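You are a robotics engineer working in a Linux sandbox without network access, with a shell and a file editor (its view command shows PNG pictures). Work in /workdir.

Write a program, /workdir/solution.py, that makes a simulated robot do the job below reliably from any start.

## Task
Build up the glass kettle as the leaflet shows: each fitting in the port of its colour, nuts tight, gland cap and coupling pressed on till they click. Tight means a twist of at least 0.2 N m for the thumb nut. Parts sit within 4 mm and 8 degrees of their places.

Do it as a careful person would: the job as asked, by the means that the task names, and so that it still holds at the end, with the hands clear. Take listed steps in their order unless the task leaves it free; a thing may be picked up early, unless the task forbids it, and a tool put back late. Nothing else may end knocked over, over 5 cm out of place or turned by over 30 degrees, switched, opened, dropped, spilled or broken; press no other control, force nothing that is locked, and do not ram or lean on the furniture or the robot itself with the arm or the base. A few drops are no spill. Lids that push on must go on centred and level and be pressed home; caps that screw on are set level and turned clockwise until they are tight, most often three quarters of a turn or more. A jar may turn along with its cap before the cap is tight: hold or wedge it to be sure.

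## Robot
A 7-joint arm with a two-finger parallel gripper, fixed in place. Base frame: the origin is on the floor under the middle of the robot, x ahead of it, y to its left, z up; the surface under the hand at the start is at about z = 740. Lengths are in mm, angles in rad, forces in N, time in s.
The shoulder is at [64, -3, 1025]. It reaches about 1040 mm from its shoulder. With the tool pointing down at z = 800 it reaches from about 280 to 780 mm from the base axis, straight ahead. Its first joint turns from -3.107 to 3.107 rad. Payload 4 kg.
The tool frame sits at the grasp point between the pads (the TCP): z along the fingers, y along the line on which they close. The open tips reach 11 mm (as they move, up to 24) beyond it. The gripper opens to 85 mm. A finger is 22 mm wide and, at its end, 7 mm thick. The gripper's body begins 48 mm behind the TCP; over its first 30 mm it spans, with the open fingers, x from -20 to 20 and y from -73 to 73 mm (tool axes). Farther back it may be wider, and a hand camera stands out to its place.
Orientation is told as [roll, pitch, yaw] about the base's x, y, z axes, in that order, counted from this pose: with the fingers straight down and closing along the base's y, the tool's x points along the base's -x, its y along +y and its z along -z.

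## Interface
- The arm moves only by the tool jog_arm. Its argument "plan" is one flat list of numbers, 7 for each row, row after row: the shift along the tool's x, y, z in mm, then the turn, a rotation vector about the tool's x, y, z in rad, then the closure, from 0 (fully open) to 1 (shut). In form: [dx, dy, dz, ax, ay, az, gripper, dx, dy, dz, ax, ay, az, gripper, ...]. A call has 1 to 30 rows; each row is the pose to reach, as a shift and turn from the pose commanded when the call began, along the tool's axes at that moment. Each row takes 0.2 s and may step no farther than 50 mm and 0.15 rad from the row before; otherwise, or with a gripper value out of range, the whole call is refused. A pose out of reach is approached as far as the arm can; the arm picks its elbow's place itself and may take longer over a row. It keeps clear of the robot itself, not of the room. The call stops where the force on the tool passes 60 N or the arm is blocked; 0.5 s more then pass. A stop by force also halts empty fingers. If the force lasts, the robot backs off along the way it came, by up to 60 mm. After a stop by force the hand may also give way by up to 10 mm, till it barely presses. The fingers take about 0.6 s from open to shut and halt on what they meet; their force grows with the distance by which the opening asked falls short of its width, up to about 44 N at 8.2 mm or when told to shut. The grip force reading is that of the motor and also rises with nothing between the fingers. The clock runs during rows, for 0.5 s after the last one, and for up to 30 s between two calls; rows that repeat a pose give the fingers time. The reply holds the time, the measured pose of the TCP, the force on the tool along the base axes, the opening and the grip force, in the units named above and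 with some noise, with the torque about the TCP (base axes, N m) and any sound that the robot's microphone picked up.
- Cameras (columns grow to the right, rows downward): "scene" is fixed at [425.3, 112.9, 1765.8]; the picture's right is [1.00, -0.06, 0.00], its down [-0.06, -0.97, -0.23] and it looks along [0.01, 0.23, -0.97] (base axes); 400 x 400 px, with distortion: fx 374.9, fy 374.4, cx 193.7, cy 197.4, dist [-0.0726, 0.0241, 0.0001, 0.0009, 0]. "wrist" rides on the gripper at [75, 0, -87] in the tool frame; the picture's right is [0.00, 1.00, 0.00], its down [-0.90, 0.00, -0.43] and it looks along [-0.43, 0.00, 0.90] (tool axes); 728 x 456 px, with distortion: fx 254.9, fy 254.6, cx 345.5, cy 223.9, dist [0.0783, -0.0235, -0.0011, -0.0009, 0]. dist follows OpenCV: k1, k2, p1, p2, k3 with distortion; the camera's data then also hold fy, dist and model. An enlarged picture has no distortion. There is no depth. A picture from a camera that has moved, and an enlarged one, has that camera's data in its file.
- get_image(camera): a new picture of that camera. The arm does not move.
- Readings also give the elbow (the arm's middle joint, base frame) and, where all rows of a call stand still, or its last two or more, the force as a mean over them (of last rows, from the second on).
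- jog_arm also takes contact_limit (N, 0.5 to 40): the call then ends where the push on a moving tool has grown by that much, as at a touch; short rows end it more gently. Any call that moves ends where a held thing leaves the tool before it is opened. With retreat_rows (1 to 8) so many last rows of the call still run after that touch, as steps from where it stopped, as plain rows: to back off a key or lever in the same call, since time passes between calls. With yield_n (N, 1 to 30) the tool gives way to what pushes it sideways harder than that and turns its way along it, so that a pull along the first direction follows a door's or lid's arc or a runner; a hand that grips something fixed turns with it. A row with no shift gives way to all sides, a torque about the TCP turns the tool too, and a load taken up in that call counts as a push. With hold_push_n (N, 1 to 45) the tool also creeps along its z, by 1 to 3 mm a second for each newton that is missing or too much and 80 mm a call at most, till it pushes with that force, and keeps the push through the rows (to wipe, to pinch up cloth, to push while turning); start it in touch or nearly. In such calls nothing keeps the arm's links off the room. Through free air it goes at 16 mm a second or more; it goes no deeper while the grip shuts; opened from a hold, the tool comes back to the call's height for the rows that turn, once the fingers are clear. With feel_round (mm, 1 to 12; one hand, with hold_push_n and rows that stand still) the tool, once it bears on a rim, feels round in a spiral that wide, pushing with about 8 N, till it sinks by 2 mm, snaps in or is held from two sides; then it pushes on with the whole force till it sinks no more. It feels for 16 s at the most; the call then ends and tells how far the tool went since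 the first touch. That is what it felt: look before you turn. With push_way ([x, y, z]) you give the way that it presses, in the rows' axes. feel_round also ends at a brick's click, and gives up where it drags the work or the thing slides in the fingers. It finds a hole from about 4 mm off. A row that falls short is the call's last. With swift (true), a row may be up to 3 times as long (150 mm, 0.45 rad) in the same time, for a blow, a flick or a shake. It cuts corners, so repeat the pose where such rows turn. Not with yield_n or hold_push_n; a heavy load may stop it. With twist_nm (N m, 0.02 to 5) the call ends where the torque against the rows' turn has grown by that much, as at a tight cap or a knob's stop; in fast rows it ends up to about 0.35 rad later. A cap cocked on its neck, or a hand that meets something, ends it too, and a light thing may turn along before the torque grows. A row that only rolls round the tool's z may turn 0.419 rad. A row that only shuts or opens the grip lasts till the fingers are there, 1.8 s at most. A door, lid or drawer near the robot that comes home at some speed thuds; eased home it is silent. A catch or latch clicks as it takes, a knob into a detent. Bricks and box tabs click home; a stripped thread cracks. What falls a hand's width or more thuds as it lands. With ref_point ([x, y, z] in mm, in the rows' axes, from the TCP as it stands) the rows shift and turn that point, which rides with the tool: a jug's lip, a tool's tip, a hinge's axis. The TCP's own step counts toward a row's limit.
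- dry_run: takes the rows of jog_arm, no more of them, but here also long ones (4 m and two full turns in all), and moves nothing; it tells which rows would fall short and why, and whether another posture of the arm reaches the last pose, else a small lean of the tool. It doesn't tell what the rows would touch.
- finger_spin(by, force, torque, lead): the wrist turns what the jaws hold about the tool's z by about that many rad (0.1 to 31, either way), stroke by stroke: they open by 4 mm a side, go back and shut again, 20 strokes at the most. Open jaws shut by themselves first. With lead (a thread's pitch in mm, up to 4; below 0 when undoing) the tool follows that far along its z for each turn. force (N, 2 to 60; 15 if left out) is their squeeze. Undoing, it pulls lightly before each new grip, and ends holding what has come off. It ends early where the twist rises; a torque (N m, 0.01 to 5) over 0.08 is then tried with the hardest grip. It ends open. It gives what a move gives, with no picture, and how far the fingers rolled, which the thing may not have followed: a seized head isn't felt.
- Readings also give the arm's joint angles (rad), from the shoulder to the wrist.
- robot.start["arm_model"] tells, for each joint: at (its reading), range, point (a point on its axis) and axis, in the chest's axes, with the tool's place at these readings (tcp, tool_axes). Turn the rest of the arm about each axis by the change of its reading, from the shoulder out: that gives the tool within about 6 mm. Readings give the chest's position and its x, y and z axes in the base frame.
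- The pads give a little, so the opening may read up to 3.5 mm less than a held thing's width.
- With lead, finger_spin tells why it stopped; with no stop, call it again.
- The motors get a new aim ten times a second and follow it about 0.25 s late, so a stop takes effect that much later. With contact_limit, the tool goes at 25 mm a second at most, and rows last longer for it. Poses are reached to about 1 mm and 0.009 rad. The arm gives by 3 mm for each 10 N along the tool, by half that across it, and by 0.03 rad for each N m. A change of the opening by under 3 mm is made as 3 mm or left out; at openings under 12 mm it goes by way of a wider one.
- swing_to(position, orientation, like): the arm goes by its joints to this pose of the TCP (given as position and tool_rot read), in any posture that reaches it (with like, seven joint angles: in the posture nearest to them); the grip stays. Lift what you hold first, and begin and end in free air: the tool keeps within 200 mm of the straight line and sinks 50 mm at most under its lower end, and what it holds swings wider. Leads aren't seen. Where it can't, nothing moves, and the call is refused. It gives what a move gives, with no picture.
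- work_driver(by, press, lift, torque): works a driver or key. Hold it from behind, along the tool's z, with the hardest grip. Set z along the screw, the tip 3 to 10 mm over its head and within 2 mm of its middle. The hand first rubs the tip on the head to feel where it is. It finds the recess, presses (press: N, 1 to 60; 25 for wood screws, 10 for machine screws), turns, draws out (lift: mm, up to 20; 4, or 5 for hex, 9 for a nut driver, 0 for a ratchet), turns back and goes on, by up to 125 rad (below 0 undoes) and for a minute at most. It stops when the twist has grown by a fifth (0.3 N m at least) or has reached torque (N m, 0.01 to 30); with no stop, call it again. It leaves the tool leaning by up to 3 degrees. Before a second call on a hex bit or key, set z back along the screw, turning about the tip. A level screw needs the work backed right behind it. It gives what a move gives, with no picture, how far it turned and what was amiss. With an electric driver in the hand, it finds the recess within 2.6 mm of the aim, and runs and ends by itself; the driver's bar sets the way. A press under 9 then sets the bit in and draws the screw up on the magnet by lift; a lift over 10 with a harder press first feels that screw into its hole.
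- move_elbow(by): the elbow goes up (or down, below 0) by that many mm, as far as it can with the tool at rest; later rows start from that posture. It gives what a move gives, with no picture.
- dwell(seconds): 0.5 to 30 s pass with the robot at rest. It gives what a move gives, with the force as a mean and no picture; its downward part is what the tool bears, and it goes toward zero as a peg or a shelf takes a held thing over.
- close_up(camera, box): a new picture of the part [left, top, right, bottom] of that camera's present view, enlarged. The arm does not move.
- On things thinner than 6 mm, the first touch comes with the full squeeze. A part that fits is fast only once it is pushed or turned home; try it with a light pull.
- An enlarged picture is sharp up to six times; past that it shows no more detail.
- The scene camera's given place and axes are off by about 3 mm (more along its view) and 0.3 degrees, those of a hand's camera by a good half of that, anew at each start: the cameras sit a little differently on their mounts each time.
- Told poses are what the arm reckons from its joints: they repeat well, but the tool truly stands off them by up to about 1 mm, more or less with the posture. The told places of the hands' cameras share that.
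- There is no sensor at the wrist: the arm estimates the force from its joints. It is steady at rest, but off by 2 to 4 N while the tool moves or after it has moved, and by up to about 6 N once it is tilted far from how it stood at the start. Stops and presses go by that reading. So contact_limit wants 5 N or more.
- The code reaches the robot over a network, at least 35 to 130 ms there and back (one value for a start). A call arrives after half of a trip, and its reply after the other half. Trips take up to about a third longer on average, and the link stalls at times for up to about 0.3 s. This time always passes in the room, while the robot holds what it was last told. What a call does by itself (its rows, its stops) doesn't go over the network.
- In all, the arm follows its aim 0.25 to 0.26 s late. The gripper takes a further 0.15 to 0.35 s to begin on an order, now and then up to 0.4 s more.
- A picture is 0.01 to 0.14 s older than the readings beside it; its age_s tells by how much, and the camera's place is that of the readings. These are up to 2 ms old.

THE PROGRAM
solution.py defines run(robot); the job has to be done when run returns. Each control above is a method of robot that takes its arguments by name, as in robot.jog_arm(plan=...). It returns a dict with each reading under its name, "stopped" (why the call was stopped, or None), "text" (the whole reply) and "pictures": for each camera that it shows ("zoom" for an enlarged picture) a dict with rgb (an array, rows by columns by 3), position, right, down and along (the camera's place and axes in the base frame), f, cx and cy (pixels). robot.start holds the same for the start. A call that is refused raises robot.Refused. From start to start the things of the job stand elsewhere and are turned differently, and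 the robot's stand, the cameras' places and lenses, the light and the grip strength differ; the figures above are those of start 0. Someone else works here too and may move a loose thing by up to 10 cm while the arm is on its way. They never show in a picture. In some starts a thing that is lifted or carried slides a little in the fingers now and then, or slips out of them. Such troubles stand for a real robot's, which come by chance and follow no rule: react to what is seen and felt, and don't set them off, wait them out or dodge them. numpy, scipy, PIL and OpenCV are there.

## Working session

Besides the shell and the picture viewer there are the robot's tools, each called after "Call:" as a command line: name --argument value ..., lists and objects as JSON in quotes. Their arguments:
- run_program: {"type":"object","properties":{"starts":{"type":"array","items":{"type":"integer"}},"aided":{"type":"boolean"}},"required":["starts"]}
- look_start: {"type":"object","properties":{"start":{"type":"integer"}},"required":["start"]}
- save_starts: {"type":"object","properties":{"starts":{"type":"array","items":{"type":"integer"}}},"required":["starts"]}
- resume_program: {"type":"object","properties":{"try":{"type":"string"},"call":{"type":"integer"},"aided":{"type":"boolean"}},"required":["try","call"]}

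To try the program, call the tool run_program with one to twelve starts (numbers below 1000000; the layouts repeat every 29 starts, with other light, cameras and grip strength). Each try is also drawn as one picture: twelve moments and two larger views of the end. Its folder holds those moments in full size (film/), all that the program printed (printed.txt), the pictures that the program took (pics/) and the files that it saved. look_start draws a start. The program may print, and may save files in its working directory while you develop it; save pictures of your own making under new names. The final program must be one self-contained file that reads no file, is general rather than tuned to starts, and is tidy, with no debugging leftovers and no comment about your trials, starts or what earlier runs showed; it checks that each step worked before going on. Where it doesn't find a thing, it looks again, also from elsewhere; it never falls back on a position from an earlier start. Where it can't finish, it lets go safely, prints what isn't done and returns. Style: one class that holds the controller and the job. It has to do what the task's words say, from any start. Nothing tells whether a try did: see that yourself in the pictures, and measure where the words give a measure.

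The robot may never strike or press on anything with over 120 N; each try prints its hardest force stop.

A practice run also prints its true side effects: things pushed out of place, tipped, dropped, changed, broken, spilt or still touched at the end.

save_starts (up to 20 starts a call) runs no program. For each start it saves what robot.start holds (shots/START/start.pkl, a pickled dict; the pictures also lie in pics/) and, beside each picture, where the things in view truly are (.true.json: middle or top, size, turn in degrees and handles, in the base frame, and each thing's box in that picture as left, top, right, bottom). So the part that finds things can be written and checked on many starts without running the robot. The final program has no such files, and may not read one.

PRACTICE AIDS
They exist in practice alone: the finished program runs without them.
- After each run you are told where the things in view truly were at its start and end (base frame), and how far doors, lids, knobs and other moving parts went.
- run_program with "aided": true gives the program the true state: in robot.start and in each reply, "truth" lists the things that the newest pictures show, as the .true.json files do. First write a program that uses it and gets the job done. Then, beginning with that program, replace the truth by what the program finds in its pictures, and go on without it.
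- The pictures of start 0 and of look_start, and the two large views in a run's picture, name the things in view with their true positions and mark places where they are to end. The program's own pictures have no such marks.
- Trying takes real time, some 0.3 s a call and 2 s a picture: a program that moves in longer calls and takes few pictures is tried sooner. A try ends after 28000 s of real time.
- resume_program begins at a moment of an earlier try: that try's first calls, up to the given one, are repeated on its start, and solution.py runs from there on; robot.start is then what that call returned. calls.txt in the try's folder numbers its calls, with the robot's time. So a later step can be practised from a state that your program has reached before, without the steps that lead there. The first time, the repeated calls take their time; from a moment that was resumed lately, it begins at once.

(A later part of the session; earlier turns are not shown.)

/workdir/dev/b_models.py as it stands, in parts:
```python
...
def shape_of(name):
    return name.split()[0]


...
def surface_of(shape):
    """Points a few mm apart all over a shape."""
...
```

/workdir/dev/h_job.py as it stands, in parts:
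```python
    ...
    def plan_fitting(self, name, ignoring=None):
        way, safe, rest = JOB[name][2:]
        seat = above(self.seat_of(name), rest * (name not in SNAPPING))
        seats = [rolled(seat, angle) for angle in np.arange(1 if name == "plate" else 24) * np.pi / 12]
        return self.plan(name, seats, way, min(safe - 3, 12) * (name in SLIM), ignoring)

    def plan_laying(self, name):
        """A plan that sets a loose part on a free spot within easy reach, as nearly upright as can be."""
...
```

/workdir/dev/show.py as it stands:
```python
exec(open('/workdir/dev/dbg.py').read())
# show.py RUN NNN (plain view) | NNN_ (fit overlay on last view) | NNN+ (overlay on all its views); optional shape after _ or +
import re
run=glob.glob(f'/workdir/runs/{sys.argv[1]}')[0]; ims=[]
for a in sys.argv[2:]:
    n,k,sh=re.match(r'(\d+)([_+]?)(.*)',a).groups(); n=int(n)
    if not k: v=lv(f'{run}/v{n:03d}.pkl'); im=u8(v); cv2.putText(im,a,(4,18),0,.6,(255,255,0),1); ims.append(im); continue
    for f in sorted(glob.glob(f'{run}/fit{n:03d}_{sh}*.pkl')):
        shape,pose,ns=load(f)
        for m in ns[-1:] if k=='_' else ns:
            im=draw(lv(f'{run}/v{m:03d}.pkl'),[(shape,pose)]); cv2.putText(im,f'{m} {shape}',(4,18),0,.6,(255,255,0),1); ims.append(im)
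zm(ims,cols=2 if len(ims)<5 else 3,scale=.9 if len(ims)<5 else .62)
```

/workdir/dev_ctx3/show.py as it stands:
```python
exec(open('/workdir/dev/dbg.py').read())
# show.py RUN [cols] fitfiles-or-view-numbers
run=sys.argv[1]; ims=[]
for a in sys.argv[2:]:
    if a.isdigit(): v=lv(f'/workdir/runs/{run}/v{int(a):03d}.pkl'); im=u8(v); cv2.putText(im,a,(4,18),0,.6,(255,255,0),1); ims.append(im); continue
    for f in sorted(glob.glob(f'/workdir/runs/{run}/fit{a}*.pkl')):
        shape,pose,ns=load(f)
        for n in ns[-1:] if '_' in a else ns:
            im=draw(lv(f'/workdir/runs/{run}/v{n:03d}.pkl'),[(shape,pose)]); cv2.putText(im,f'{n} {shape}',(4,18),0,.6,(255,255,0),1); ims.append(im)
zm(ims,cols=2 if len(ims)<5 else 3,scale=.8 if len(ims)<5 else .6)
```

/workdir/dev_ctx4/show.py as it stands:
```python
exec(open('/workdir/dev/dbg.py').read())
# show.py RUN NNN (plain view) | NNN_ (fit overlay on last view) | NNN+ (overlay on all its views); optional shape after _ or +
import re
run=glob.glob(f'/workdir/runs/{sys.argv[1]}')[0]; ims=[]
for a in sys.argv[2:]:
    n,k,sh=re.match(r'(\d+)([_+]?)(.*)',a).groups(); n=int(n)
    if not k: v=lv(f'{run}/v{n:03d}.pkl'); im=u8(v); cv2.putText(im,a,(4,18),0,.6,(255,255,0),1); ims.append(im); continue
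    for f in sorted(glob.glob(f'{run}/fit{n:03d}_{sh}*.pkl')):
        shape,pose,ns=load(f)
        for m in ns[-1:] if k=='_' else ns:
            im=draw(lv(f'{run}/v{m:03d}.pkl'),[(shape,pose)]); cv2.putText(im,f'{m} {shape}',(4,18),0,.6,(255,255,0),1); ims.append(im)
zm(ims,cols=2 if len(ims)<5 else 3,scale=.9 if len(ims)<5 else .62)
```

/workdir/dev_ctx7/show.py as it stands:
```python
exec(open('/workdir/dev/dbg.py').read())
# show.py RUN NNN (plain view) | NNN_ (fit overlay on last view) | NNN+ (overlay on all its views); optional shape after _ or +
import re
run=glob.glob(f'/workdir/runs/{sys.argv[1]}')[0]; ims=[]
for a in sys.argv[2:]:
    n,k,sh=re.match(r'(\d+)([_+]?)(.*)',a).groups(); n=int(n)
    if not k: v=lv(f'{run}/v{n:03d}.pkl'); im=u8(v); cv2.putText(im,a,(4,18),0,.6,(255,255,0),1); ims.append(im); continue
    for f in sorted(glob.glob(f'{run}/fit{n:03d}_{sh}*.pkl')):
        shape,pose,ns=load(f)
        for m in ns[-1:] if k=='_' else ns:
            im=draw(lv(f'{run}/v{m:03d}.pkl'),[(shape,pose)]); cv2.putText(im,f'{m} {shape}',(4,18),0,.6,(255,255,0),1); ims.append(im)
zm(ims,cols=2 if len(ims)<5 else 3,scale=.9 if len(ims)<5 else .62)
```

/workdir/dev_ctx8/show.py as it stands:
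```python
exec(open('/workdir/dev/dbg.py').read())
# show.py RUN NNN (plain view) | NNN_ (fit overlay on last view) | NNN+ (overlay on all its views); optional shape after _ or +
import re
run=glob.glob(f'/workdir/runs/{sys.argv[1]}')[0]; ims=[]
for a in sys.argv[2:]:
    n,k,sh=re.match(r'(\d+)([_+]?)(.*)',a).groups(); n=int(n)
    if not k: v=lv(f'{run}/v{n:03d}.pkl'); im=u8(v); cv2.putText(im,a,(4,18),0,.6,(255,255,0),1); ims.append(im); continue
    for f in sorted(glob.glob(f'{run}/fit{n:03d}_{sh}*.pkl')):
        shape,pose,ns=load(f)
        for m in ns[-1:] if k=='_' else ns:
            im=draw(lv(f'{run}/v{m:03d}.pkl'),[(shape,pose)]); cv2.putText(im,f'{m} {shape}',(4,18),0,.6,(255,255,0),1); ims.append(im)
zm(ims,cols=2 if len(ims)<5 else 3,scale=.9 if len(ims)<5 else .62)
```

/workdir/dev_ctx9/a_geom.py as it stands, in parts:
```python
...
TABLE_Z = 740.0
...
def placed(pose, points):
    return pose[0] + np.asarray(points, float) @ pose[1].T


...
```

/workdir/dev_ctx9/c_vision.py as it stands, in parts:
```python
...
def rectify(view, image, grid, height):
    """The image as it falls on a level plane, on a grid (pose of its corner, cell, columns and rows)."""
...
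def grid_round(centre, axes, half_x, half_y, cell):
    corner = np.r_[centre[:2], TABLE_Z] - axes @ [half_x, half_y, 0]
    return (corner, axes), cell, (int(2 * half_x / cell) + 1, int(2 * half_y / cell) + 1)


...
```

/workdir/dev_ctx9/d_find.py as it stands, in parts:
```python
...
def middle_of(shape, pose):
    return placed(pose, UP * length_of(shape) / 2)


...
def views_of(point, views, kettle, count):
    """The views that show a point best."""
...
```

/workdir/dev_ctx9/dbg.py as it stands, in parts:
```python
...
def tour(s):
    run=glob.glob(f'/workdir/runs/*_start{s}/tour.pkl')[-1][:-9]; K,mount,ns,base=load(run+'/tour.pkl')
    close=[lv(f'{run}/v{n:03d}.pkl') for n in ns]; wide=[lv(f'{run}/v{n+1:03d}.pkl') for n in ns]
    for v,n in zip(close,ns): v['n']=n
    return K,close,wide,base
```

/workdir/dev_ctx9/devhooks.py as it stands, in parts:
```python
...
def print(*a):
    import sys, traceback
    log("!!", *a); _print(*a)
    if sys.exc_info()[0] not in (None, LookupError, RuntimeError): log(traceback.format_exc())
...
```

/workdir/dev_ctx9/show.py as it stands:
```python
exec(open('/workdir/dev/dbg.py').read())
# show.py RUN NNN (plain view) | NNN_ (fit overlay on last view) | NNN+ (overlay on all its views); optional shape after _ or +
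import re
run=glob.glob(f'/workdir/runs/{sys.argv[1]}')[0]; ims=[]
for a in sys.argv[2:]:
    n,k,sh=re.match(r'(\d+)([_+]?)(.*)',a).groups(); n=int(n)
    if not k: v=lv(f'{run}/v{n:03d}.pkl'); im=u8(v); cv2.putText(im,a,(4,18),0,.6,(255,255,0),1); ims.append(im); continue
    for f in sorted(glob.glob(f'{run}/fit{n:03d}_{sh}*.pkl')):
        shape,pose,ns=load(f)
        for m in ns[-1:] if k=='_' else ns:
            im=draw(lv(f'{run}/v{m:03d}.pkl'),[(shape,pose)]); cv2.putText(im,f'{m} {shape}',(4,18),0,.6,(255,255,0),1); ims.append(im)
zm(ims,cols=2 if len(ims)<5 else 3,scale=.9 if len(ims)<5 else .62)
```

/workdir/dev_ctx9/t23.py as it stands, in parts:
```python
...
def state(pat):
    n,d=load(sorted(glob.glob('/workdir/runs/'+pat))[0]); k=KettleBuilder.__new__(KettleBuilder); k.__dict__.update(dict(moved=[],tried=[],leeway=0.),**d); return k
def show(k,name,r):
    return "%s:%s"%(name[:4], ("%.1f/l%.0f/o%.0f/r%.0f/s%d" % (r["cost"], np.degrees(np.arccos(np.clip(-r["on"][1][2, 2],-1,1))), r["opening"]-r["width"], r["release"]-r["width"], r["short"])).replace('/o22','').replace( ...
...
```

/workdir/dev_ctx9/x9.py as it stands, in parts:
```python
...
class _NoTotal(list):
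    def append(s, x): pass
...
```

View /workdir/runs/035_start154/film.png

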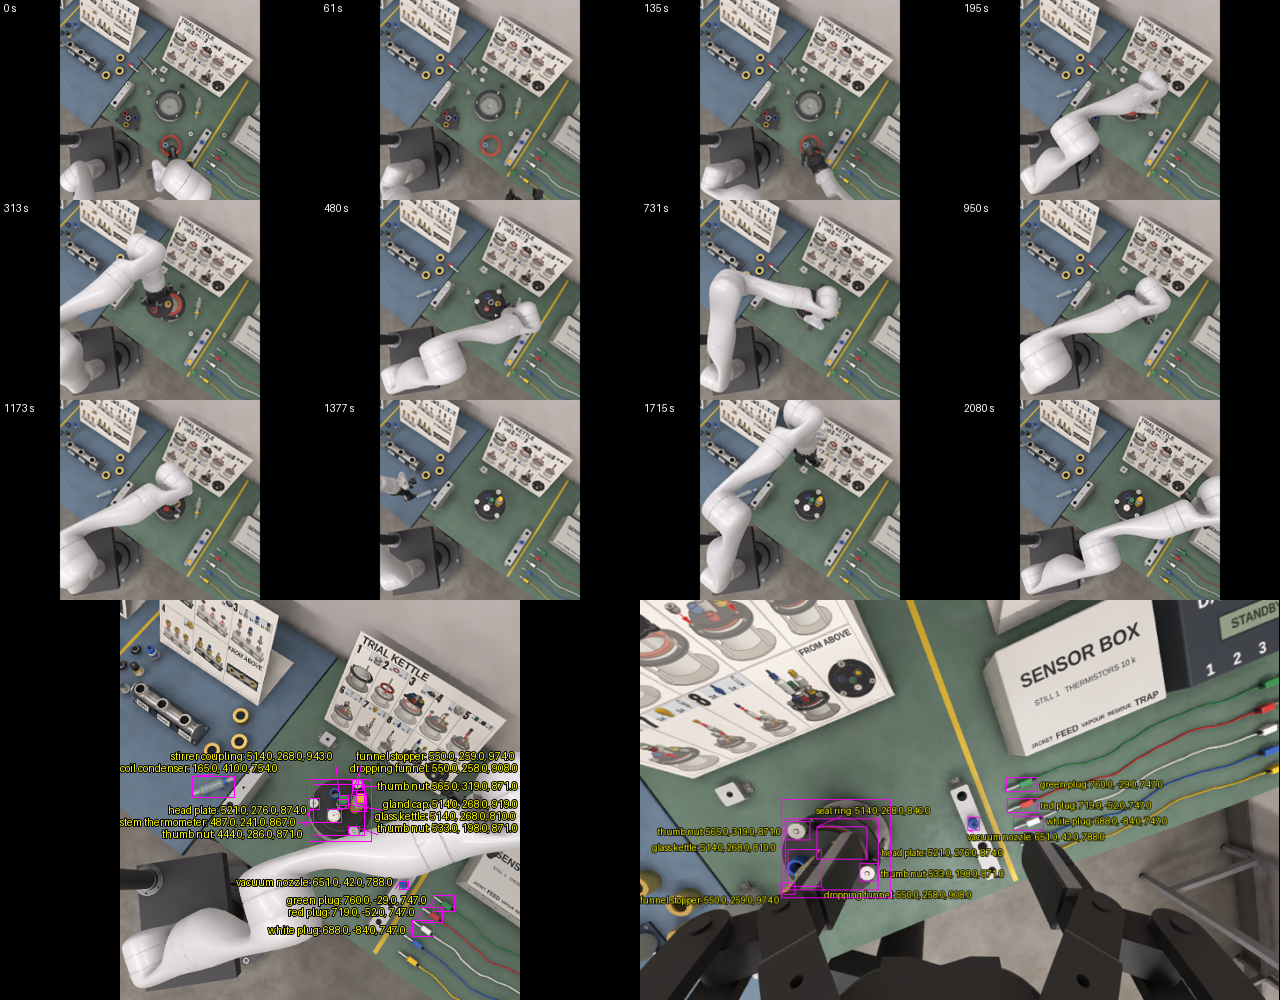

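```bash
cd /workdir && W=190 ./S 035_start154 SURVEY "state.*ring" | head -20; grep -n "IDENT" runs/035_start154/log.txt | head -3 | cut -c1-600;  W=190 ./S 035_start154 "state.*stopper" "state 939" | head -20; python3 dev/show.py 035_start154 819 821 823
```

```text
SURVEY cpu 73 19037 479
== state 108 survey
LYING ON ring ['condenser']
PLAN condenser cost 1.28 on [ -3.48 -11.75 130.1 ] lean 60 pickz -0.50 open 46 rel 46 short 0 cpu 2.9 
MEASURE 116 condenser d [ 0.28 0.84 -0.23] tilt 0.0 rel [ 99.85 -188.52 -0.41] tiltabs 0.0 support 0.45 
JUDGE condenser [112,114,116] [452. 64. 803.] tilt 0 merit 0.90
MEASURE 116 condenser d [-0.57 1.03 -0.4 ] tilt 0.0 rel [ 98.72 -188.19 -0.81] tiltabs 0.0 support 0.51 
JUDGE condenser [116] [452. 65. 802.] tilt 0 merit 1.03
PLAN ring cost 1.20 on [46.55 23.18 27.95] lean 0 pickz -1.00 open 38 rel 38 short 0 cpu 0.5 
PLAN cap cost 1.06 on [ 0. 0. 27.53] lean 0 pickz -1.00 open 48 rel 48 short 0 cpu 1.5 
MEASURE 136 ring d [ 0.42 0.56 -0.3 ] tilt 0.4 rel [ 129.18 -173.83 0.12] tiltabs 0.2 support 0.85 
JUDGE ring [134,136] [483. 53. 746.] tilt 0 merit 1.07
MEASURE 136 ring d [-0. 0.16 -0.27] tilt 0.2 rel [ 129.06 -173.72 -0.15] tiltabs 0.1 support 0.87 
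JUDGE ring [136] [483. 54. 746.] tilt 0 merit 1.03
HELD 146 ring [ 0.3 -1.13 0.24] [-0.1 -0.21 0.05] support 0.75 cpu 4.3 was 
MEASURE 148 kettle d [ 0.28 -0.26 -0.32] tilt 0.0 rel [ 0.38 0.02 -0.32] tiltabs 0.0 support 0.65 
INSERT ring True [ 0.21 -0.3 0.54]
MEASURE 161 ring d [-0.3 0.16 -0.04] tilt 0.0 rel [-0.33 -0.1 99.96] tiltabs 0.1 support 0.96 
MEASURE 161 ring d [-0.3 0.16 -4.04] tilt 0.0 rel [-0.33 -0.1 99.96] tiltabs 0.1 support 0.96 
MEASURE 161 ring d [-0.93 -0.78 -2.7 ] tilt 7.3 rel [ -0.11 -1.22 105.3 ] tiltabs 7.4 support 0.57 
110:IDENT cpu 64 {'plate': ([275, 239, 762], 0), 'ring': ([483, 53, 747], 0), 'coupling': ([577, -107, 751], 0), 'stopper': ([566, -43, 779], 0), 'nozzle': ([651, 42, 789], 0), 'funnel': ([676, 233, 756], 87), 'pocket': ([344, 543, 750], 85), 'stirrer': ([426, 550, 756], 96), 'nut 1': ([606, 97, 748], 0), 'nut 2': ([502, 438, 748], 0), 'nut 3': ([792, 58, 749], 0), 'condenser': ([452, 63, 803], 0), 'cap': ([617, 384, 747], 0), 'gland': ([305, 419, 817], 0), 'thermometer': ([405, 412, 751], 81)}
1085:IDENT cpu 34 {'nozzle': ([651, 42, 789], 0)}
1172:IDENT cpu 32 {'nozzle': ([651, 42, 789], 0)}
== state 815 stopper
PLAN condenser cost 1.29 on [ -3.78 -13.14 125.38] lean 75 pickz -0.96 open 46 rel 46 short 0 cpu 0.3 
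MEASURE 823 condenser d [ 3.05 -10.61 2.07] tilt 1.6 rel [-318.65 -89.61 17.87] tiltabs 91.5 support 0.22 
JUDGE condenser [819,821,823] [164. 416. 756.] tilt 91 merit 0.47
MEASURE 823 condenser d [ 0.73 -3.09 -1.82] tilt 0.8 rel [-315.96 -91.27 16.05] tiltabs 90.7 support 0.45 
JUDGE condenser [823] [164. 413. 755.] tilt 91 merit 0.75
!! Trying again: the condenser isn't where it was.
SURVEY cpu 41 19719 644
== state 939 survey
```

```bash
cd /workdir && W=170 ./B 035_start165 9 3; grep -n "IDENT" runs/035_start165/log.txt | cut -c1-700
```

```text
 #636 t1119 swing 0 p [610.5,-44.1,912.2] f [1.0,-1.1,0.8] w 32.3 0.2 
 #637 t1120 j 2 p [610.4,-44.4,878.7] f [0.7,-2.2,0.5] w 32.3 0.0 
 #639 t1122 j 5 p [551.3,-5.4,838.4] f [-0.1,-1.4,1.7] w 32.3 0.1 
MEASURE 640 pocket d [-0. -0.55 -0.1 ] tilt 0.6 ta 84.7 sup 0.58 
JUDGE pocket [634,638,640] [525. -32. 750.] tilt 85 merit 0.97
MEASURE 640 pocket d [ 0.01 0.68 -2.15] tilt 0.9 ta 83.8 sup 0.60 
JUDGE pocket [640] [525. -31. 748.] tilt 84 merit 0.92
 #641 t1124 j 1 p [554.7,-6.5,823.8] f [-1.9,-2.5,23.5] w 33.6 6.3 
 #642 t1125 j 9 CL p [554.8,-6.9,823.6] f [-0.3,-1.5,3.2] w 32.3 0.1 3: TOUCH 
!! Trying again: the fingers can't get round the pocket.
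--
MEASURE 676 pocket d [ 0.4 -0.24 -0.88] tilt 0.2 ta 83.8 sup 0.59 
JUDGE pocket [672,674,676] [525. -32. 750.] tilt 84 merit 0.85
MEASURE 676 pocket d [-0.69 0.39 -3.34] tilt 0.5 ta 83.3 sup 0.59 
JUDGE pocket [676] [525. -31. 748.] tilt 83 merit 0.82
 #677 t1165 j 1 p [555.6,-3.4,812.4] f [2.8,-5.1,4.4] w 32.0 0.0 
 #678 t1166 j 7 CL p [555.6,-0.5,807.7] f [1.6,-0.9,0.7] w 32.3 0.1 3: TOUCH 
 #679 t1168 j 6 CL p [554.7,-0.4,798.0] f [2.2,-2.2,-0.1] w 32.3 0.0 4: TOUCH 
 #680 t1169 j 4 CL p [554.9,-1.2,794.7] f [2.9,-4.2,0.7] w 32.3 0.1 4: TOUCH 
 #681 t1170 j 4 CL p [555.1,-1.4,794.2] f [3.4,-2.5,0.4] w 32.3 0.0 3: TOUCH 
!! Trying again: the fingers can't get round the pocket.
--
 #715 t1208 swing 0 p [610.5,-44.4,913.0] f [0.8,0.1,0.7] w 32.3 0.0 
 #716 t1209 j 2 p [609.9,-44.3,878.1] f [1.1,0.0,0.2] w 32.3 0.0 
 #718 t1211 j 5 p [552.8,-5.2,838.3] f [-0.8,-2.1,1.1] w 32.3 0.0 
MEASURE 719 pocket d [ 0.06 -0.59 0.19] tilt 0.6 ta 84.6 sup 0.56 
JUDGE pocket [713,717,719] [525. -32. 750.] tilt 85 merit 0.97
MEASURE 719 pocket d [-0.14 0.83 -3.02] tilt 1.0 ta 83.7 sup 0.65 
JUDGE pocket [719] [525. -31. 748.] tilt 84 merit 0.96
 #720 t1213 j 1 p [554.3,-6.6,824.0] f [-1.2,-2.7,21.9] w 33.3 4.9 
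 #721 t1214 j 9 CL p [553.3,-7.0,824.1] f [0.3,-3.9,3.2] w 32.3 0.3 2: TOUCH 
!! Trying again: the fingers can't get round the pocket.
109:IDENT cpu 64 {'plate': ([368, -119, 762], 0), 'ring': ([375, -381, 747], 0), 'coupling': ([501, -375, 752], 0), 'stopper': ([370, -479, 780], 0), 'nozzle': ([490, -479, 789], 0), 'funnel': ([656, -435, 758], 87), 'pocket': ([525, -31, 750], 84), 'stirrer': ([616, -15, 755], 96), 'nut 1': ([678, -334, 749], 0), 'nut 2': ([698, -199, 749], 0), 'nut 3': ([585, -360, 749], 0), 'condenser': ([310, -496, 803], 0), 'cap': ([578, -94, 748], 0), 'gland': ([511, 32, 818], 0), 'thermometer': ([718, -25, 751], 79)}
852:IDENT cpu 4 {'stopper': ([370, -479, 780], 0), 'nozzle': ([490, -479, 789], 0), 'funnel': ([656, -435, 758], 87), 'condenser': ([310, -496, 803], 0), 'thermometer': ([718, -25, 751], 79), 'pocket': ([525, -32, 751], 83)}
900:IDENT cpu 3 {'stopper': ([370, -479, 780], 0), 'nozzle': ([490, -479, 789], 0), 'funnel': ([656, -435, 758], 87), 'condenser': ([310, -496, 803], 0), 'thermometer': ([718, -25, 751], 79), 'pocket': ([525, -31, 750], 84)}
943:IDENT cpu 3 {'stopper': ([370, -479, 780], 0), 'nozzle': ([490, -479, 789], 0), 'funnel': ([656, -435, 758], 87), 'condenser': ([310, -496, 803], 0), 'thermometer': ([718, -25, 751], 79), 'pocket': ([525, -31, 751], 84)}
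991:IDENT cpu 3 {'stopper': ([370, -479, 780], 0), 'nozzle': ([490, -479, 789], 0), 'funnel': ([656, -435, 758], 87), 'condenser': ([310, -496, 803], 0), 'thermometer': ([718, -25, 751], 79)}
1076:IDENT cpu 43 {'stopper': ([370, -479, 780], 0), 'nozzle': ([490, -479, 789], 0), 'funnel': ([656, -435, 758], 87), 'thermometer': ([718, -25, 751], 79), 'condenser': ([310, -496, 804], 0)}
1108:IDENT cpu 4 {'stopper': ([370, -479, 780], 0), 'nozzle': ([490, -479, 789], 0), 'funnel': ([656, -435, 758], 87), 'thermometer': ([718, -25, 751], 79), 'condenser': ([310, -496, 804], 0)}
1187:IDENT cpu 8 {'stopper': ([370, -479, 780], 0), 'nozzle': ([490, -479, 789], 0), 'funnel': ([656, -435, 758], 87), 'thermometer': ([718, -25, 751], 79), 'condenser': ([310, -496, 804], 0)}
1219:IDENT cpu 4 {'stopper': ([370, -479, 780], 0), 'nozzle': ([490, -479, 789], 0), 'funnel': ([656, -435, 758], 87), 'thermometer': ([718, -25, 751], 79), 'condenser': ([310, -496, 804], 0), 'pocket': ([526, -32, 751], 84)}
```

View /workdir/pics/m.png

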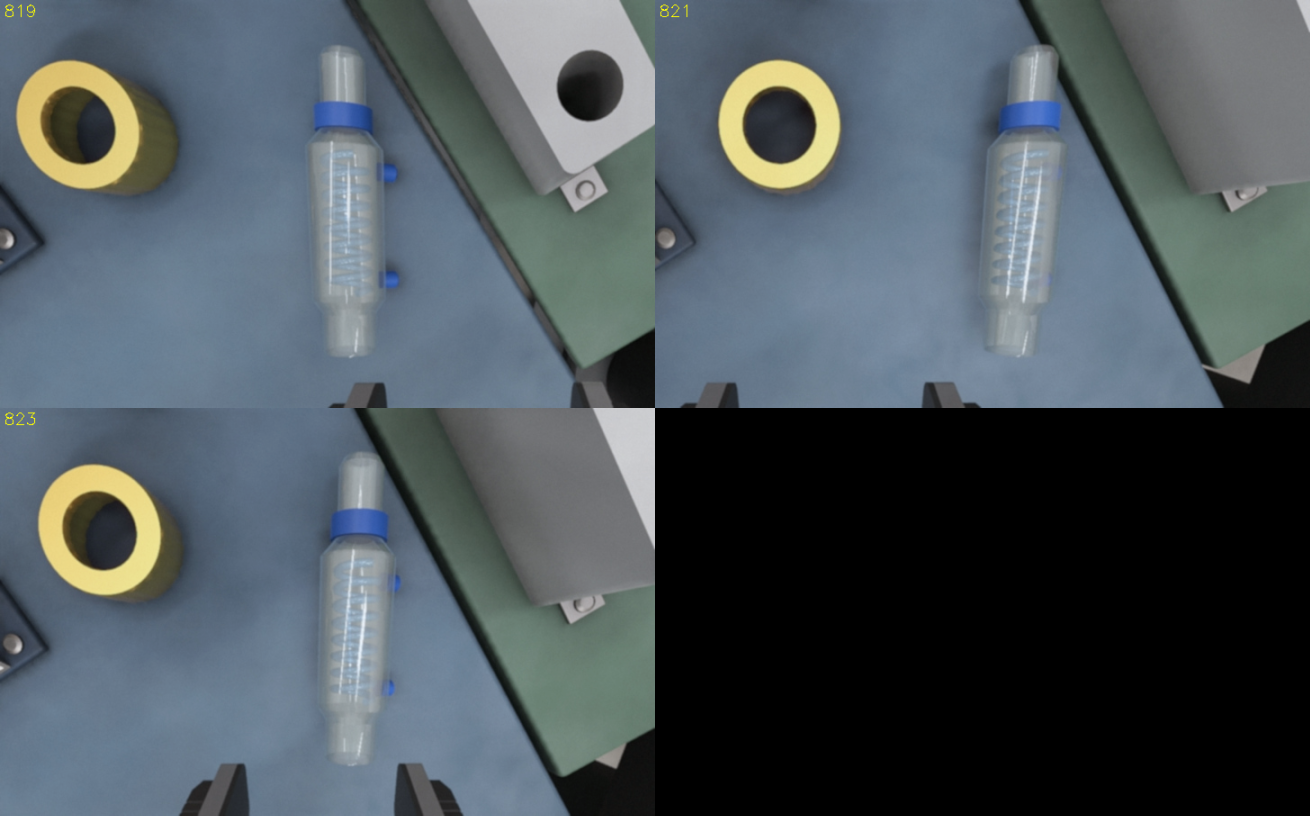

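```bash
cd /workdir && cat dev/show.py; W=190 ./S 035_start165 "state.*coupling" | grep -E "PLAN|!!" | head -30
```

```text
exec(open('/workdir/dev/dbg.py').read())
# show.py RUN NNN (plain view) | NNN_ (fit overlay on last view) | NNN+ (overlay on all its views); optional shape after _ or +
import re
run=glob.glob(f'/workdir/runs/{sys.argv[1]}')[0]; ims=[]
for a in sys.argv[2:]:
    n,k,sh=re.match(r'(\d+)([_+]?)(.*)',a).groups(); n=int(n)
    if not k: v=lv(f'{run}/v{n:03d}.pkl'); im=u8(v); cv2.putText(im,a,(4,18),0,.6,(255,255,0),1); ims.append(im); continue
    for f in sorted(glob.glob(f'{run}/fit{n:03d}_{sh}*.pkl')):
        shape,pose,ns=load(f)
        for m in ns[-1:] if k=='_' else ns:
            im=draw(lv(f'{run}/v{m:03d}.pkl'),[(shape,pose)]); cv2.putText(im,f'{m} {shape}',(4,18),0,.6,(255,255,0),1); ims.append(im)
zm(ims,cols=2 if len(ims)<5 else 3,scale=.9 if len(ims)<5 else .62)
PLAN pocket None cpu 0.7 
PLAN pocket None cpu 0.7 leeway 3
PLAN pocket cost 3.87 on [ -0.04 -20.18 80.63] lean 75 pickz -0.93 open 32 rel 46 short 12 cpu 1.8 leeway 6
!! Trying again: the fingers can't get round the pocket.
PLAN pocket cost 3.96 on [ -0.34 -16.85 86.8 ] lean 45 pickz -0.76 open 32 rel 46 short 8 cpu 1.4 leeway 6
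!! Trying again: the fingers can't get round the pocket.
PLAN pocket cost 5.17 on [ 1.78 -20.1 80.63] lean 75 pickz -0.93 open 32 rel 46 short 12 cpu 1.3 leeway 6
!! Trying again: the fingers can't get round the pocket.
PLAN pocket cost 5.62 on [ -1.21 -18.82 86.8 ] lean 45 pickz -0.75 open 32 rel 46 short 8 cpu 1.3 leeway 6
!! Trying again: the fingers can't get round the pocket.
!! Trying again: the pocket isn't to be found.
!! Trying again: the pocket isn't to be found.
PLAN pocket cost 6.41 on [ -0.77 -20.16 77.13] lean 75 pickz -0.93 open 32 rel 46 short 12 cpu 1.2 leeway 6
!! Trying again: the fingers can't get round the pocket.
!! DEV LIMIT
```

```bash
cd /workdir && python3 dev/show.py 035_start165 634 638 640 676; ./C 035_start165 640 645
```

```text
 #641 t1124 j 1 p [554.7,-6.5,823.8] f [-1.9,-2.5,23.5] w 33.6 6.3 
 #642 t1125 j 9 CL p [554.8,-6.9,823.6] f [-0.3,-1.5,3.2] w 32.3 0.1 3: TOUCH 
!! Trying again: the fingers can't get round the pocket.
 #643 t1126 j 1 p [553.8,-6.7,823.6] f [2.2,-2.3,0.3] w 40.3 0.0 
 #644 t1128 j 1 {'contact_limit': 15.0} p [554.2,-5.6,863.3] f [0.7,-0.5,-0.5] w 40.3 0.1 
 #645 t1132 j 14 p [540.1,88.4,1032.4] f [0.1,-1.0,0.6] w 40.3 0.1 
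```

View /workdir/pics/m.png

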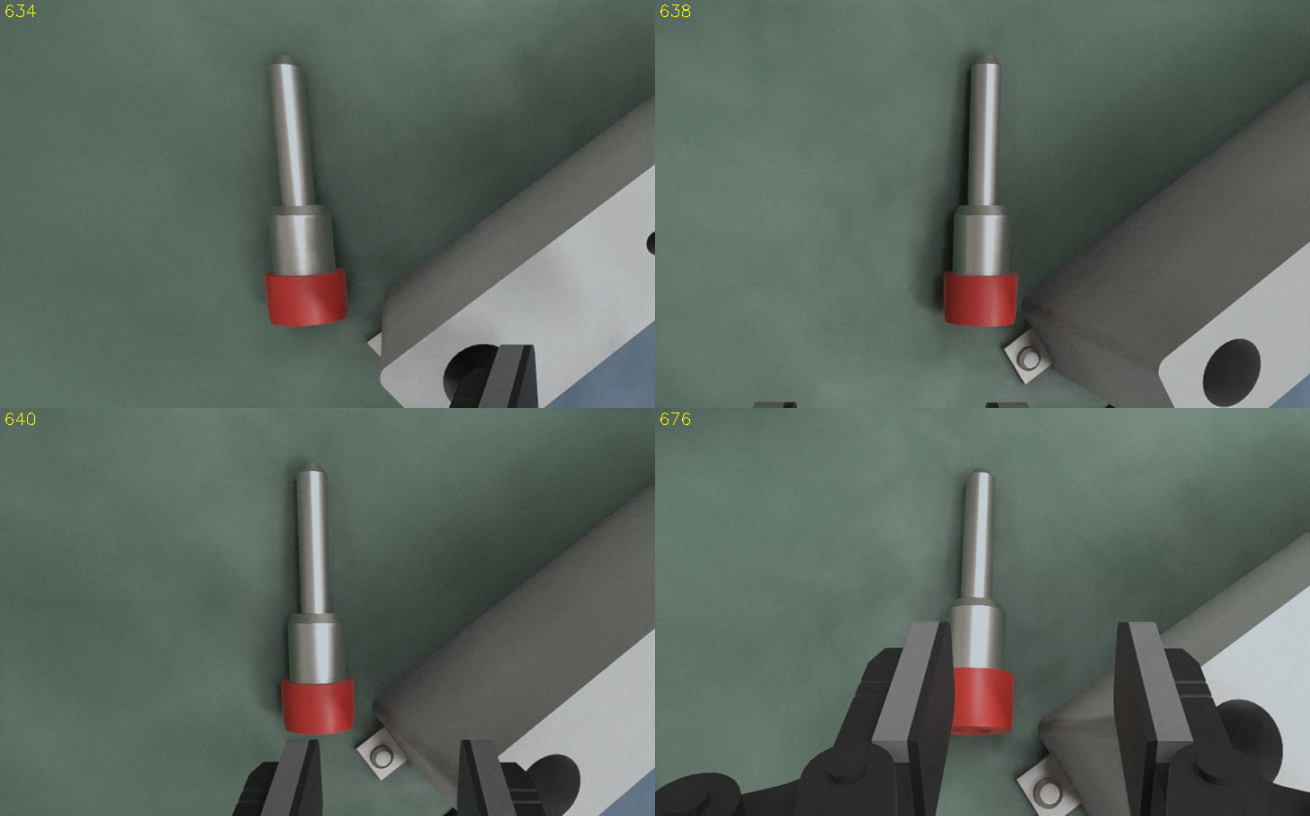

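View /workdir/runs/035_start165/film.png

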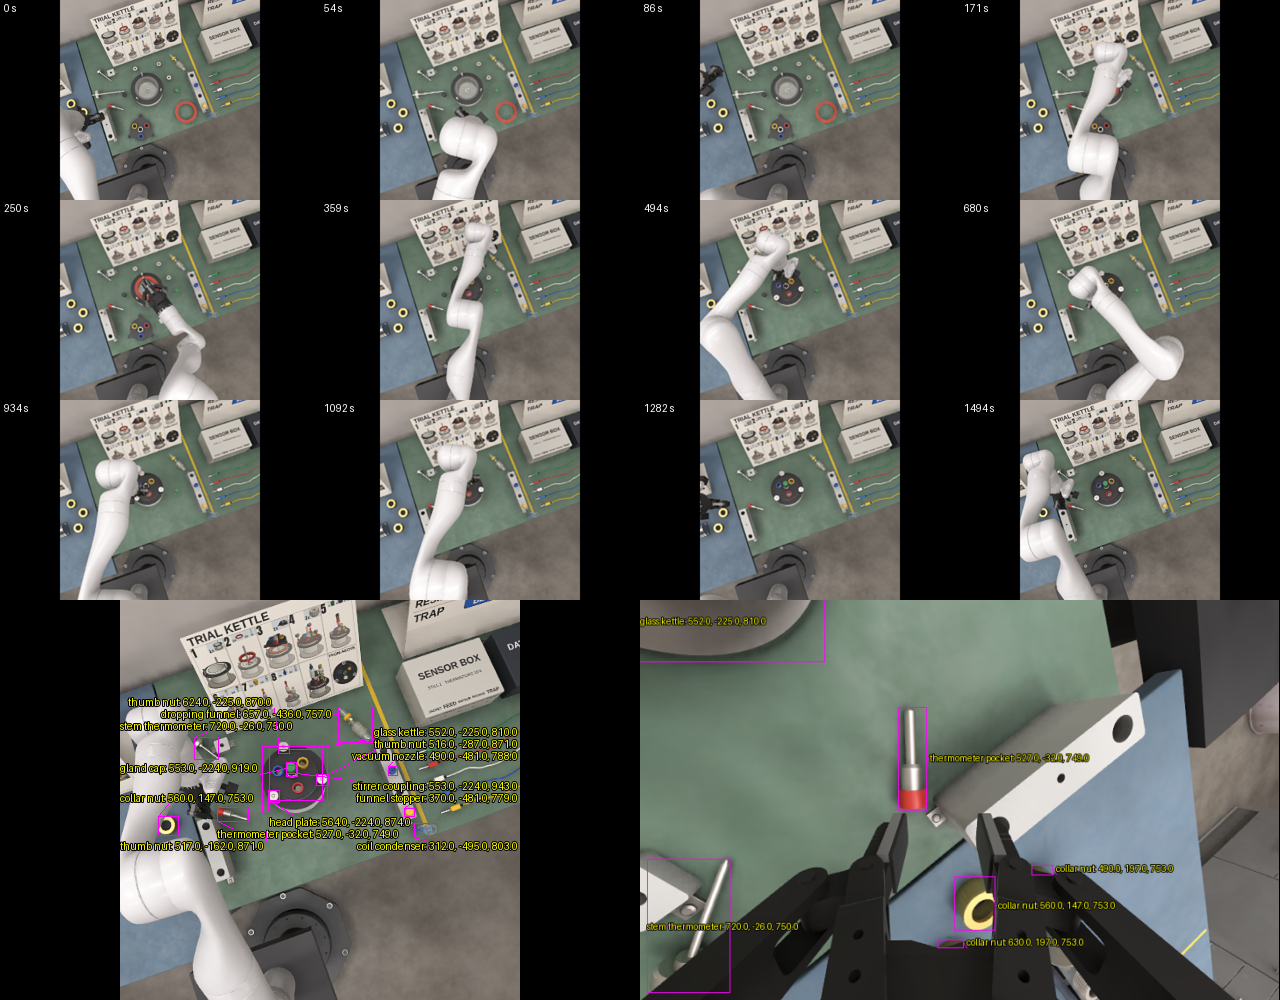

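```bash
cd /workdir && cat dev/t23.py | head -30; sed -n 1,72p dev/e_scenery.py; cat dev/t25.py
```

```text
# offline planning from survey states
exec(open('/workdir/dev/dbg.py').read())
exec(''.join(open(f).read() for f in sorted(glob.glob('/workdir/dev/[f-h]_*.py'))))
def state(pat):
    n,d=load(sorted(glob.glob('/workdir/runs/'+pat))[0]); k=KettleBuilder.__new__(KettleBuilder); k.__dict__.update(dict(moved=[],tried=[],leeway=0.),**d); return k
def show(k,name,r):
    return "%s:%s"%(name[:4], ("%.1f/l%.0f/o%.0f/r%.0f/s%d" % (r["cost"], np.degrees(np.arccos(np.clip(-r["on"][1][2, 2],-1,1))), r["opening"]-r["width"], r["release"]-r["width"], r["short"])).replace('/o22','').replace('/r22','').replace('/s0','').replace('/l0','') if r else 'NONE')
if __name__=='__main__':
  for s in sys.argv[1:]:
    k=state(f'*_start{s}/state_*survey.pkl'); out=[]; t0=time.process_time()
    for name in JOB:
        if name in k.loose:
            on=k.lying_on(name)
            for k.leeway in np.arange(0,19,3.):
                r=k.plan_fitting(name); tag=''
                if not r and k.leeway>=6: r=k.plan_laying(name); tag='LAY'
                if r: break
            out.append(show(k,name,r)+(str(on) if on else '')+(' <<%s %d>>'%(tag,k.leeway) if k.leeway else ''))
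            k.loose.pop(name)
        else: out.append(name+' UNSEEN')
        k.fitted[name]=k.seat_of(name)
    print(s,int(s)%29,' '.join(out),'cpu %.0f'%(time.process_time()-t0),flush=True)
# ---------------------------------------------------------------- the other things on the bench

LEVELS = np.arange(0.0, 290.0, 6.0)
UNSEEN_HEIGHT = 280.0


def silhouettes(view, parts, margin=3.0):
    """Mask of the pixels that these parts cover."""
    mask = np.zeros(view["rgb"].shape[:2], np.uint8)
    circle = heading(np.arange(24) * np.pi / 12)
    for shape, pose in parts:
        faces = body_of(shape)
        faces[:, [2, 4]] += margin + 5 * (shape in ("funnel", "condenser"))
        for x, y, r0, h0, r1, h1, _ in faces:
            rims = np.vstack([[x, y, h0 - margin] + r0 * circle, [x, y, h1 + margin] + r1 * circle])
            pixels = np.clip(project(view, placed(pose, rims))[0], -2e4, 2e4)
            cv2.fillConvexPoly(mask, cv2.convexHull(pixels.astype(np.int32)), 1)
    return mask


def height_map(views, grid, parts):
    """How high things other than the known parts stand.

    Nothing stands where a view sees past onto the mat; below that, a thing's top is where the views agree best.
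    Returns the heights and where the mat lies bare.
    """
    evidence = []
    for view in views:
        maps = colour_maps(dict(view))
        mat = (maps[..., MAT_MAP].astype(int) + maps[..., BLUE_MAT_MAP] > 150).astype(np.uint8)
        mat = cv2.erode(cv2.morphologyEx(mat, cv2.MORPH_CLOSE, np.ones((3, 3))), np.ones((3, 3)))
        telling = open_part(view) * (1 - silhouettes(view, parts))
        grey = cv2.GaussianBlur(np.log(view["rgb"] @ view["gains"] / 60 + 1), (0, 0), view["f"] / 220)
        evidence.append(np.uint8(70 * np.dstack([open_part(view), telling, mat * telling, grey * telling]) + 0.5))
    heights = np.zeros(grid[2][::-1], np.float32)
    covered, least = np.ones(heights.shape, bool), np.full(heights.shape, np.inf)
    for level in LEVELS:
        layers = np.stack([rectify(view, image, grid, level) for view, image in zip(views, evidence)])
        seen, telling, mat, grey = layers.transpose(3, 0, 1, 2) / np.float32(70)
        count = telling.sum(0)
        covered &= mat.sum(0) < 0.6 + 0.1 * count
        if level == 0:
            front = ndimage.median_filter(ndimage.binary_opening(~covered, np.ones((5, 5))).argmax(0), 61)
            bench = np.arange(len(heights))[:, None] >= front
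            bare = ~covered & bench
            covered &= count > 0.25 * seen.sum(0)
            heights[seen.sum(0) < 1.5] = UNSEEN_HEIGHT
        spread = np.abs(grey - telling * grey.sum(0) / (count + 1e-3)).sum(0)
        discord = ((cv2.GaussianBlur(spread, (0, 0), 4) + 0.03)
                   / (cv2.GaussianBlur(np.maximum(count - 1, 0), (0, 0), 4) + 0.1) - level / 1e4)
        better = covered & (discord < least) & (count > 1.5)
        heights[better], least[better] = level, discord[better]
    return ndimage.grey_opening(ndimage.median_filter(heights, 3) * bench, (2, 2)), bare


def points_of(heights, grid):
    """Points on the tops and the walls of a height map."""
    rows, columns = np.indices(heights.shape)
    lowest = ndimage.minimum_filter(heights, 3)
    points = []
    for drop in np.arange(0, LEVELS[-1], 18):
        wall = (heights - drop > lowest) & ((drop == 0) | ((rows + columns) % 3 == 0))
        taken = wall | ((heights > 0) & (drop == 0) & (rows % 5 == 0) & (columns % 5 == 0))
        points.append(grid_points(grid, rows[taken], columns[taken], heights[taken] - drop - 3))
    return np.vstack(points)


# ---------------------------------------------------------------- the job and its grips

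# In the leaflet's order: what takes the part, its foot's place there, and three heights above that place:
# where its way in begins, below which it is safely in, and where it first meets resistance.
JOB = {
# why no plan: STARTNO NAME ...
exec(open('/workdir/dev/t23.py').read().split("if __name__")[0])
def why(k,name):
    shape,pose,points=shape_of(name),k.loose[name],k.obstacles(name)
    print(name,'at',middle_of(shape,pose),'tilt',np.degrees(tilt_of(pose)),'dist from base',np.linalg.norm((middle_of(shape,pose)-k.base)[:2]))
    start = np.arctan2(pose[1][2, 1], pose[1][2, 0]) if abs(pose[1][2, 2]) < 0.95 else 0.0
    ch=[(g,compose(rolled(pose,r),g['tool'])) for g in grips_of(shape) for r in start+np.arange(24)*np.pi/12]
    ch=[(g,t) for g,t in ch if t[1][2,2]<-.3 and height_of(t,hand_boxes(g['width']))>1.5]
    aw=k.awkwardness([t for g,t in ch],60); ok=[c for c,a in zip(ch,aw) if np.isfinite(a)]
    ok=ok[::max(1,len(ok)//300)]
    h=[k.hindrance(t,g['width'],points)[0] for g,t in ok]
    parts=np.vstack([placed(p,surface_of(s)) for s,p in k.parts(name)])
    h2=[k.hindrance(t,g['width'],parts)[0] for g,t in ok]
    print(' choices',len(ch),'reach',np.isfinite(aw).sum(),'of',len(ok),'room',np.isfinite(h).sum(),'room w/o scenery',np.isfinite(h2).sum(), sorted(set(round(np.degrees(g['lean'])) for (g,t),x in zip(ok,h) if np.isfinite(x))))
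def topview(k,name,half=130):
    c=middle_of(shape_of(name),k.loose[name]); S=2; im=np.zeros((2*half*S,2*half*S,3),np.uint8)
    def put(P,col):
        for p in P[np.argsort(P[:,2])]:
            u=((p[0]-c[0]+half)*S,(half-(p[1]-c[1]))*S); h=p[2]-TABLE_Z
            if 0<=u[0]<im.shape[1] and 0<=u[1]<im.shape[0]: cv2.circle(im,(int(u[0]),int(u[1])),2,col(h),-1)
    put(k.scenery,lambda h:tuple(int(x) for x in cv2.applyColorMap(np.uint8([[min(255,h*2.5)]]),cv2.COLORMAP_JET)[0,0]))
    for s,p in k.parts(name): put(placed(p,surface_of(s)),lambda h:(150,150,150))
    put(placed(k.loose[name],surface_of(shape_of(name))),lambda h:(255,255,255))
    b=unit((k.base-c)[:2]); cv2.line(im,(half*S,half*S),(int((half+b[0]*200)*S),int((half-b[1]*200)*S)),(0,255,0),1)
    return im
if __name__=='__main__':
    ims=[]
    for a in sys.argv[1:]:
        s,name=a.split(':'); name=name.replace('_',' '); k=state(f'*_start{s}/state_*survey.pkl')
        for n in list(JOB)[:list(JOB).index(name)]: k.loose.pop(n,None); k.fitted[n]=k.seat_of(n)
        why(k,name); im=topview(k,name)
        K,close,wide,base=tour(int(s)); c=middle_of(shape_of(name),k.loose[name]); v=views_of(c,close,K,1)[0]
        g=grid_round(c,np.eye(3),130,130,.5); ph=rectify(v,u8(v),g,10)[:520,:520,::-1]
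        ph=cv2.resize(ph,(520,520))[::-1]
        ims.append(np.vstack([im,ph]))
    cv2.imwrite('/workdir/pics/m.png',cv2.resize(np.hstack(ims),None,fx=.7,fy=.7,interpolation=cv2.INTER_AREA))
```

```bash
cd /workdir && cat > dev/t37.py <<'E'
# scenery against photo at a level, and the plan's hand: RUN state name level
exec(open('/workdir/dev/t25.py').read().split("if __name__=='__main__':\n    ims")[0])
run,tag,name,level=sys.argv[1],sys.argv[2],sys.argv[3].replace('_',' '),float(sys.argv[4])
k=state(f'{run}/state_*{tag}.pkl'); s=int(run.split('start')[1])
K,close,wide,base=tour(s); c=middle_of(shape_of(name),k.loose[name]); ims=[]
for v in views_of(c,close,K,2):
    g=grid_round(c,np.eye(3),100,100,.33); ph=np.ascontiguousarray(rectify(v,u8(v),g,level)[::-1,:,::-1])
    def px(p): return int((p[0]-c[0]+100)*3),int((100-(p[1]-c[1]))*3)
    for p in k.scenery[np.argsort(k.scenery[:,2])]:
        if p[2]-TABLE_Z>level-25: cv2.circle(ph,px(p),2,tuple(int(x) for x in cv2.applyColorMap(np.uint8([[min(255,(p[2]-TABLE_Z)*2.5)]]),cv2.COLORMAP_JET)[0,0]),-1)
    for p in placed(k.loose[name],surface_of(shape_of(name))): cv2.circle(ph,px(p),1,(255,255,255),-1)
    ims.append(ph)
cv2.imwrite('/workdir/pics/m.png',np.hstack(ims))
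for k.leeway in (0,3,6):
    print(k.leeway,show(k,name,k.plan_fitting(name)),show(k,name,k.plan_laying(name)))
E
OMP_NUM_THREADS=1 python3 dev/t37.py 035_start165 coupling pocket 76
```

```text
0 pock:NONE pock:NONE
3 pock:NONE pock:3.3/l75/o8
6 pock:3.9/l75/o8/s12 pock:3.1/l75
```

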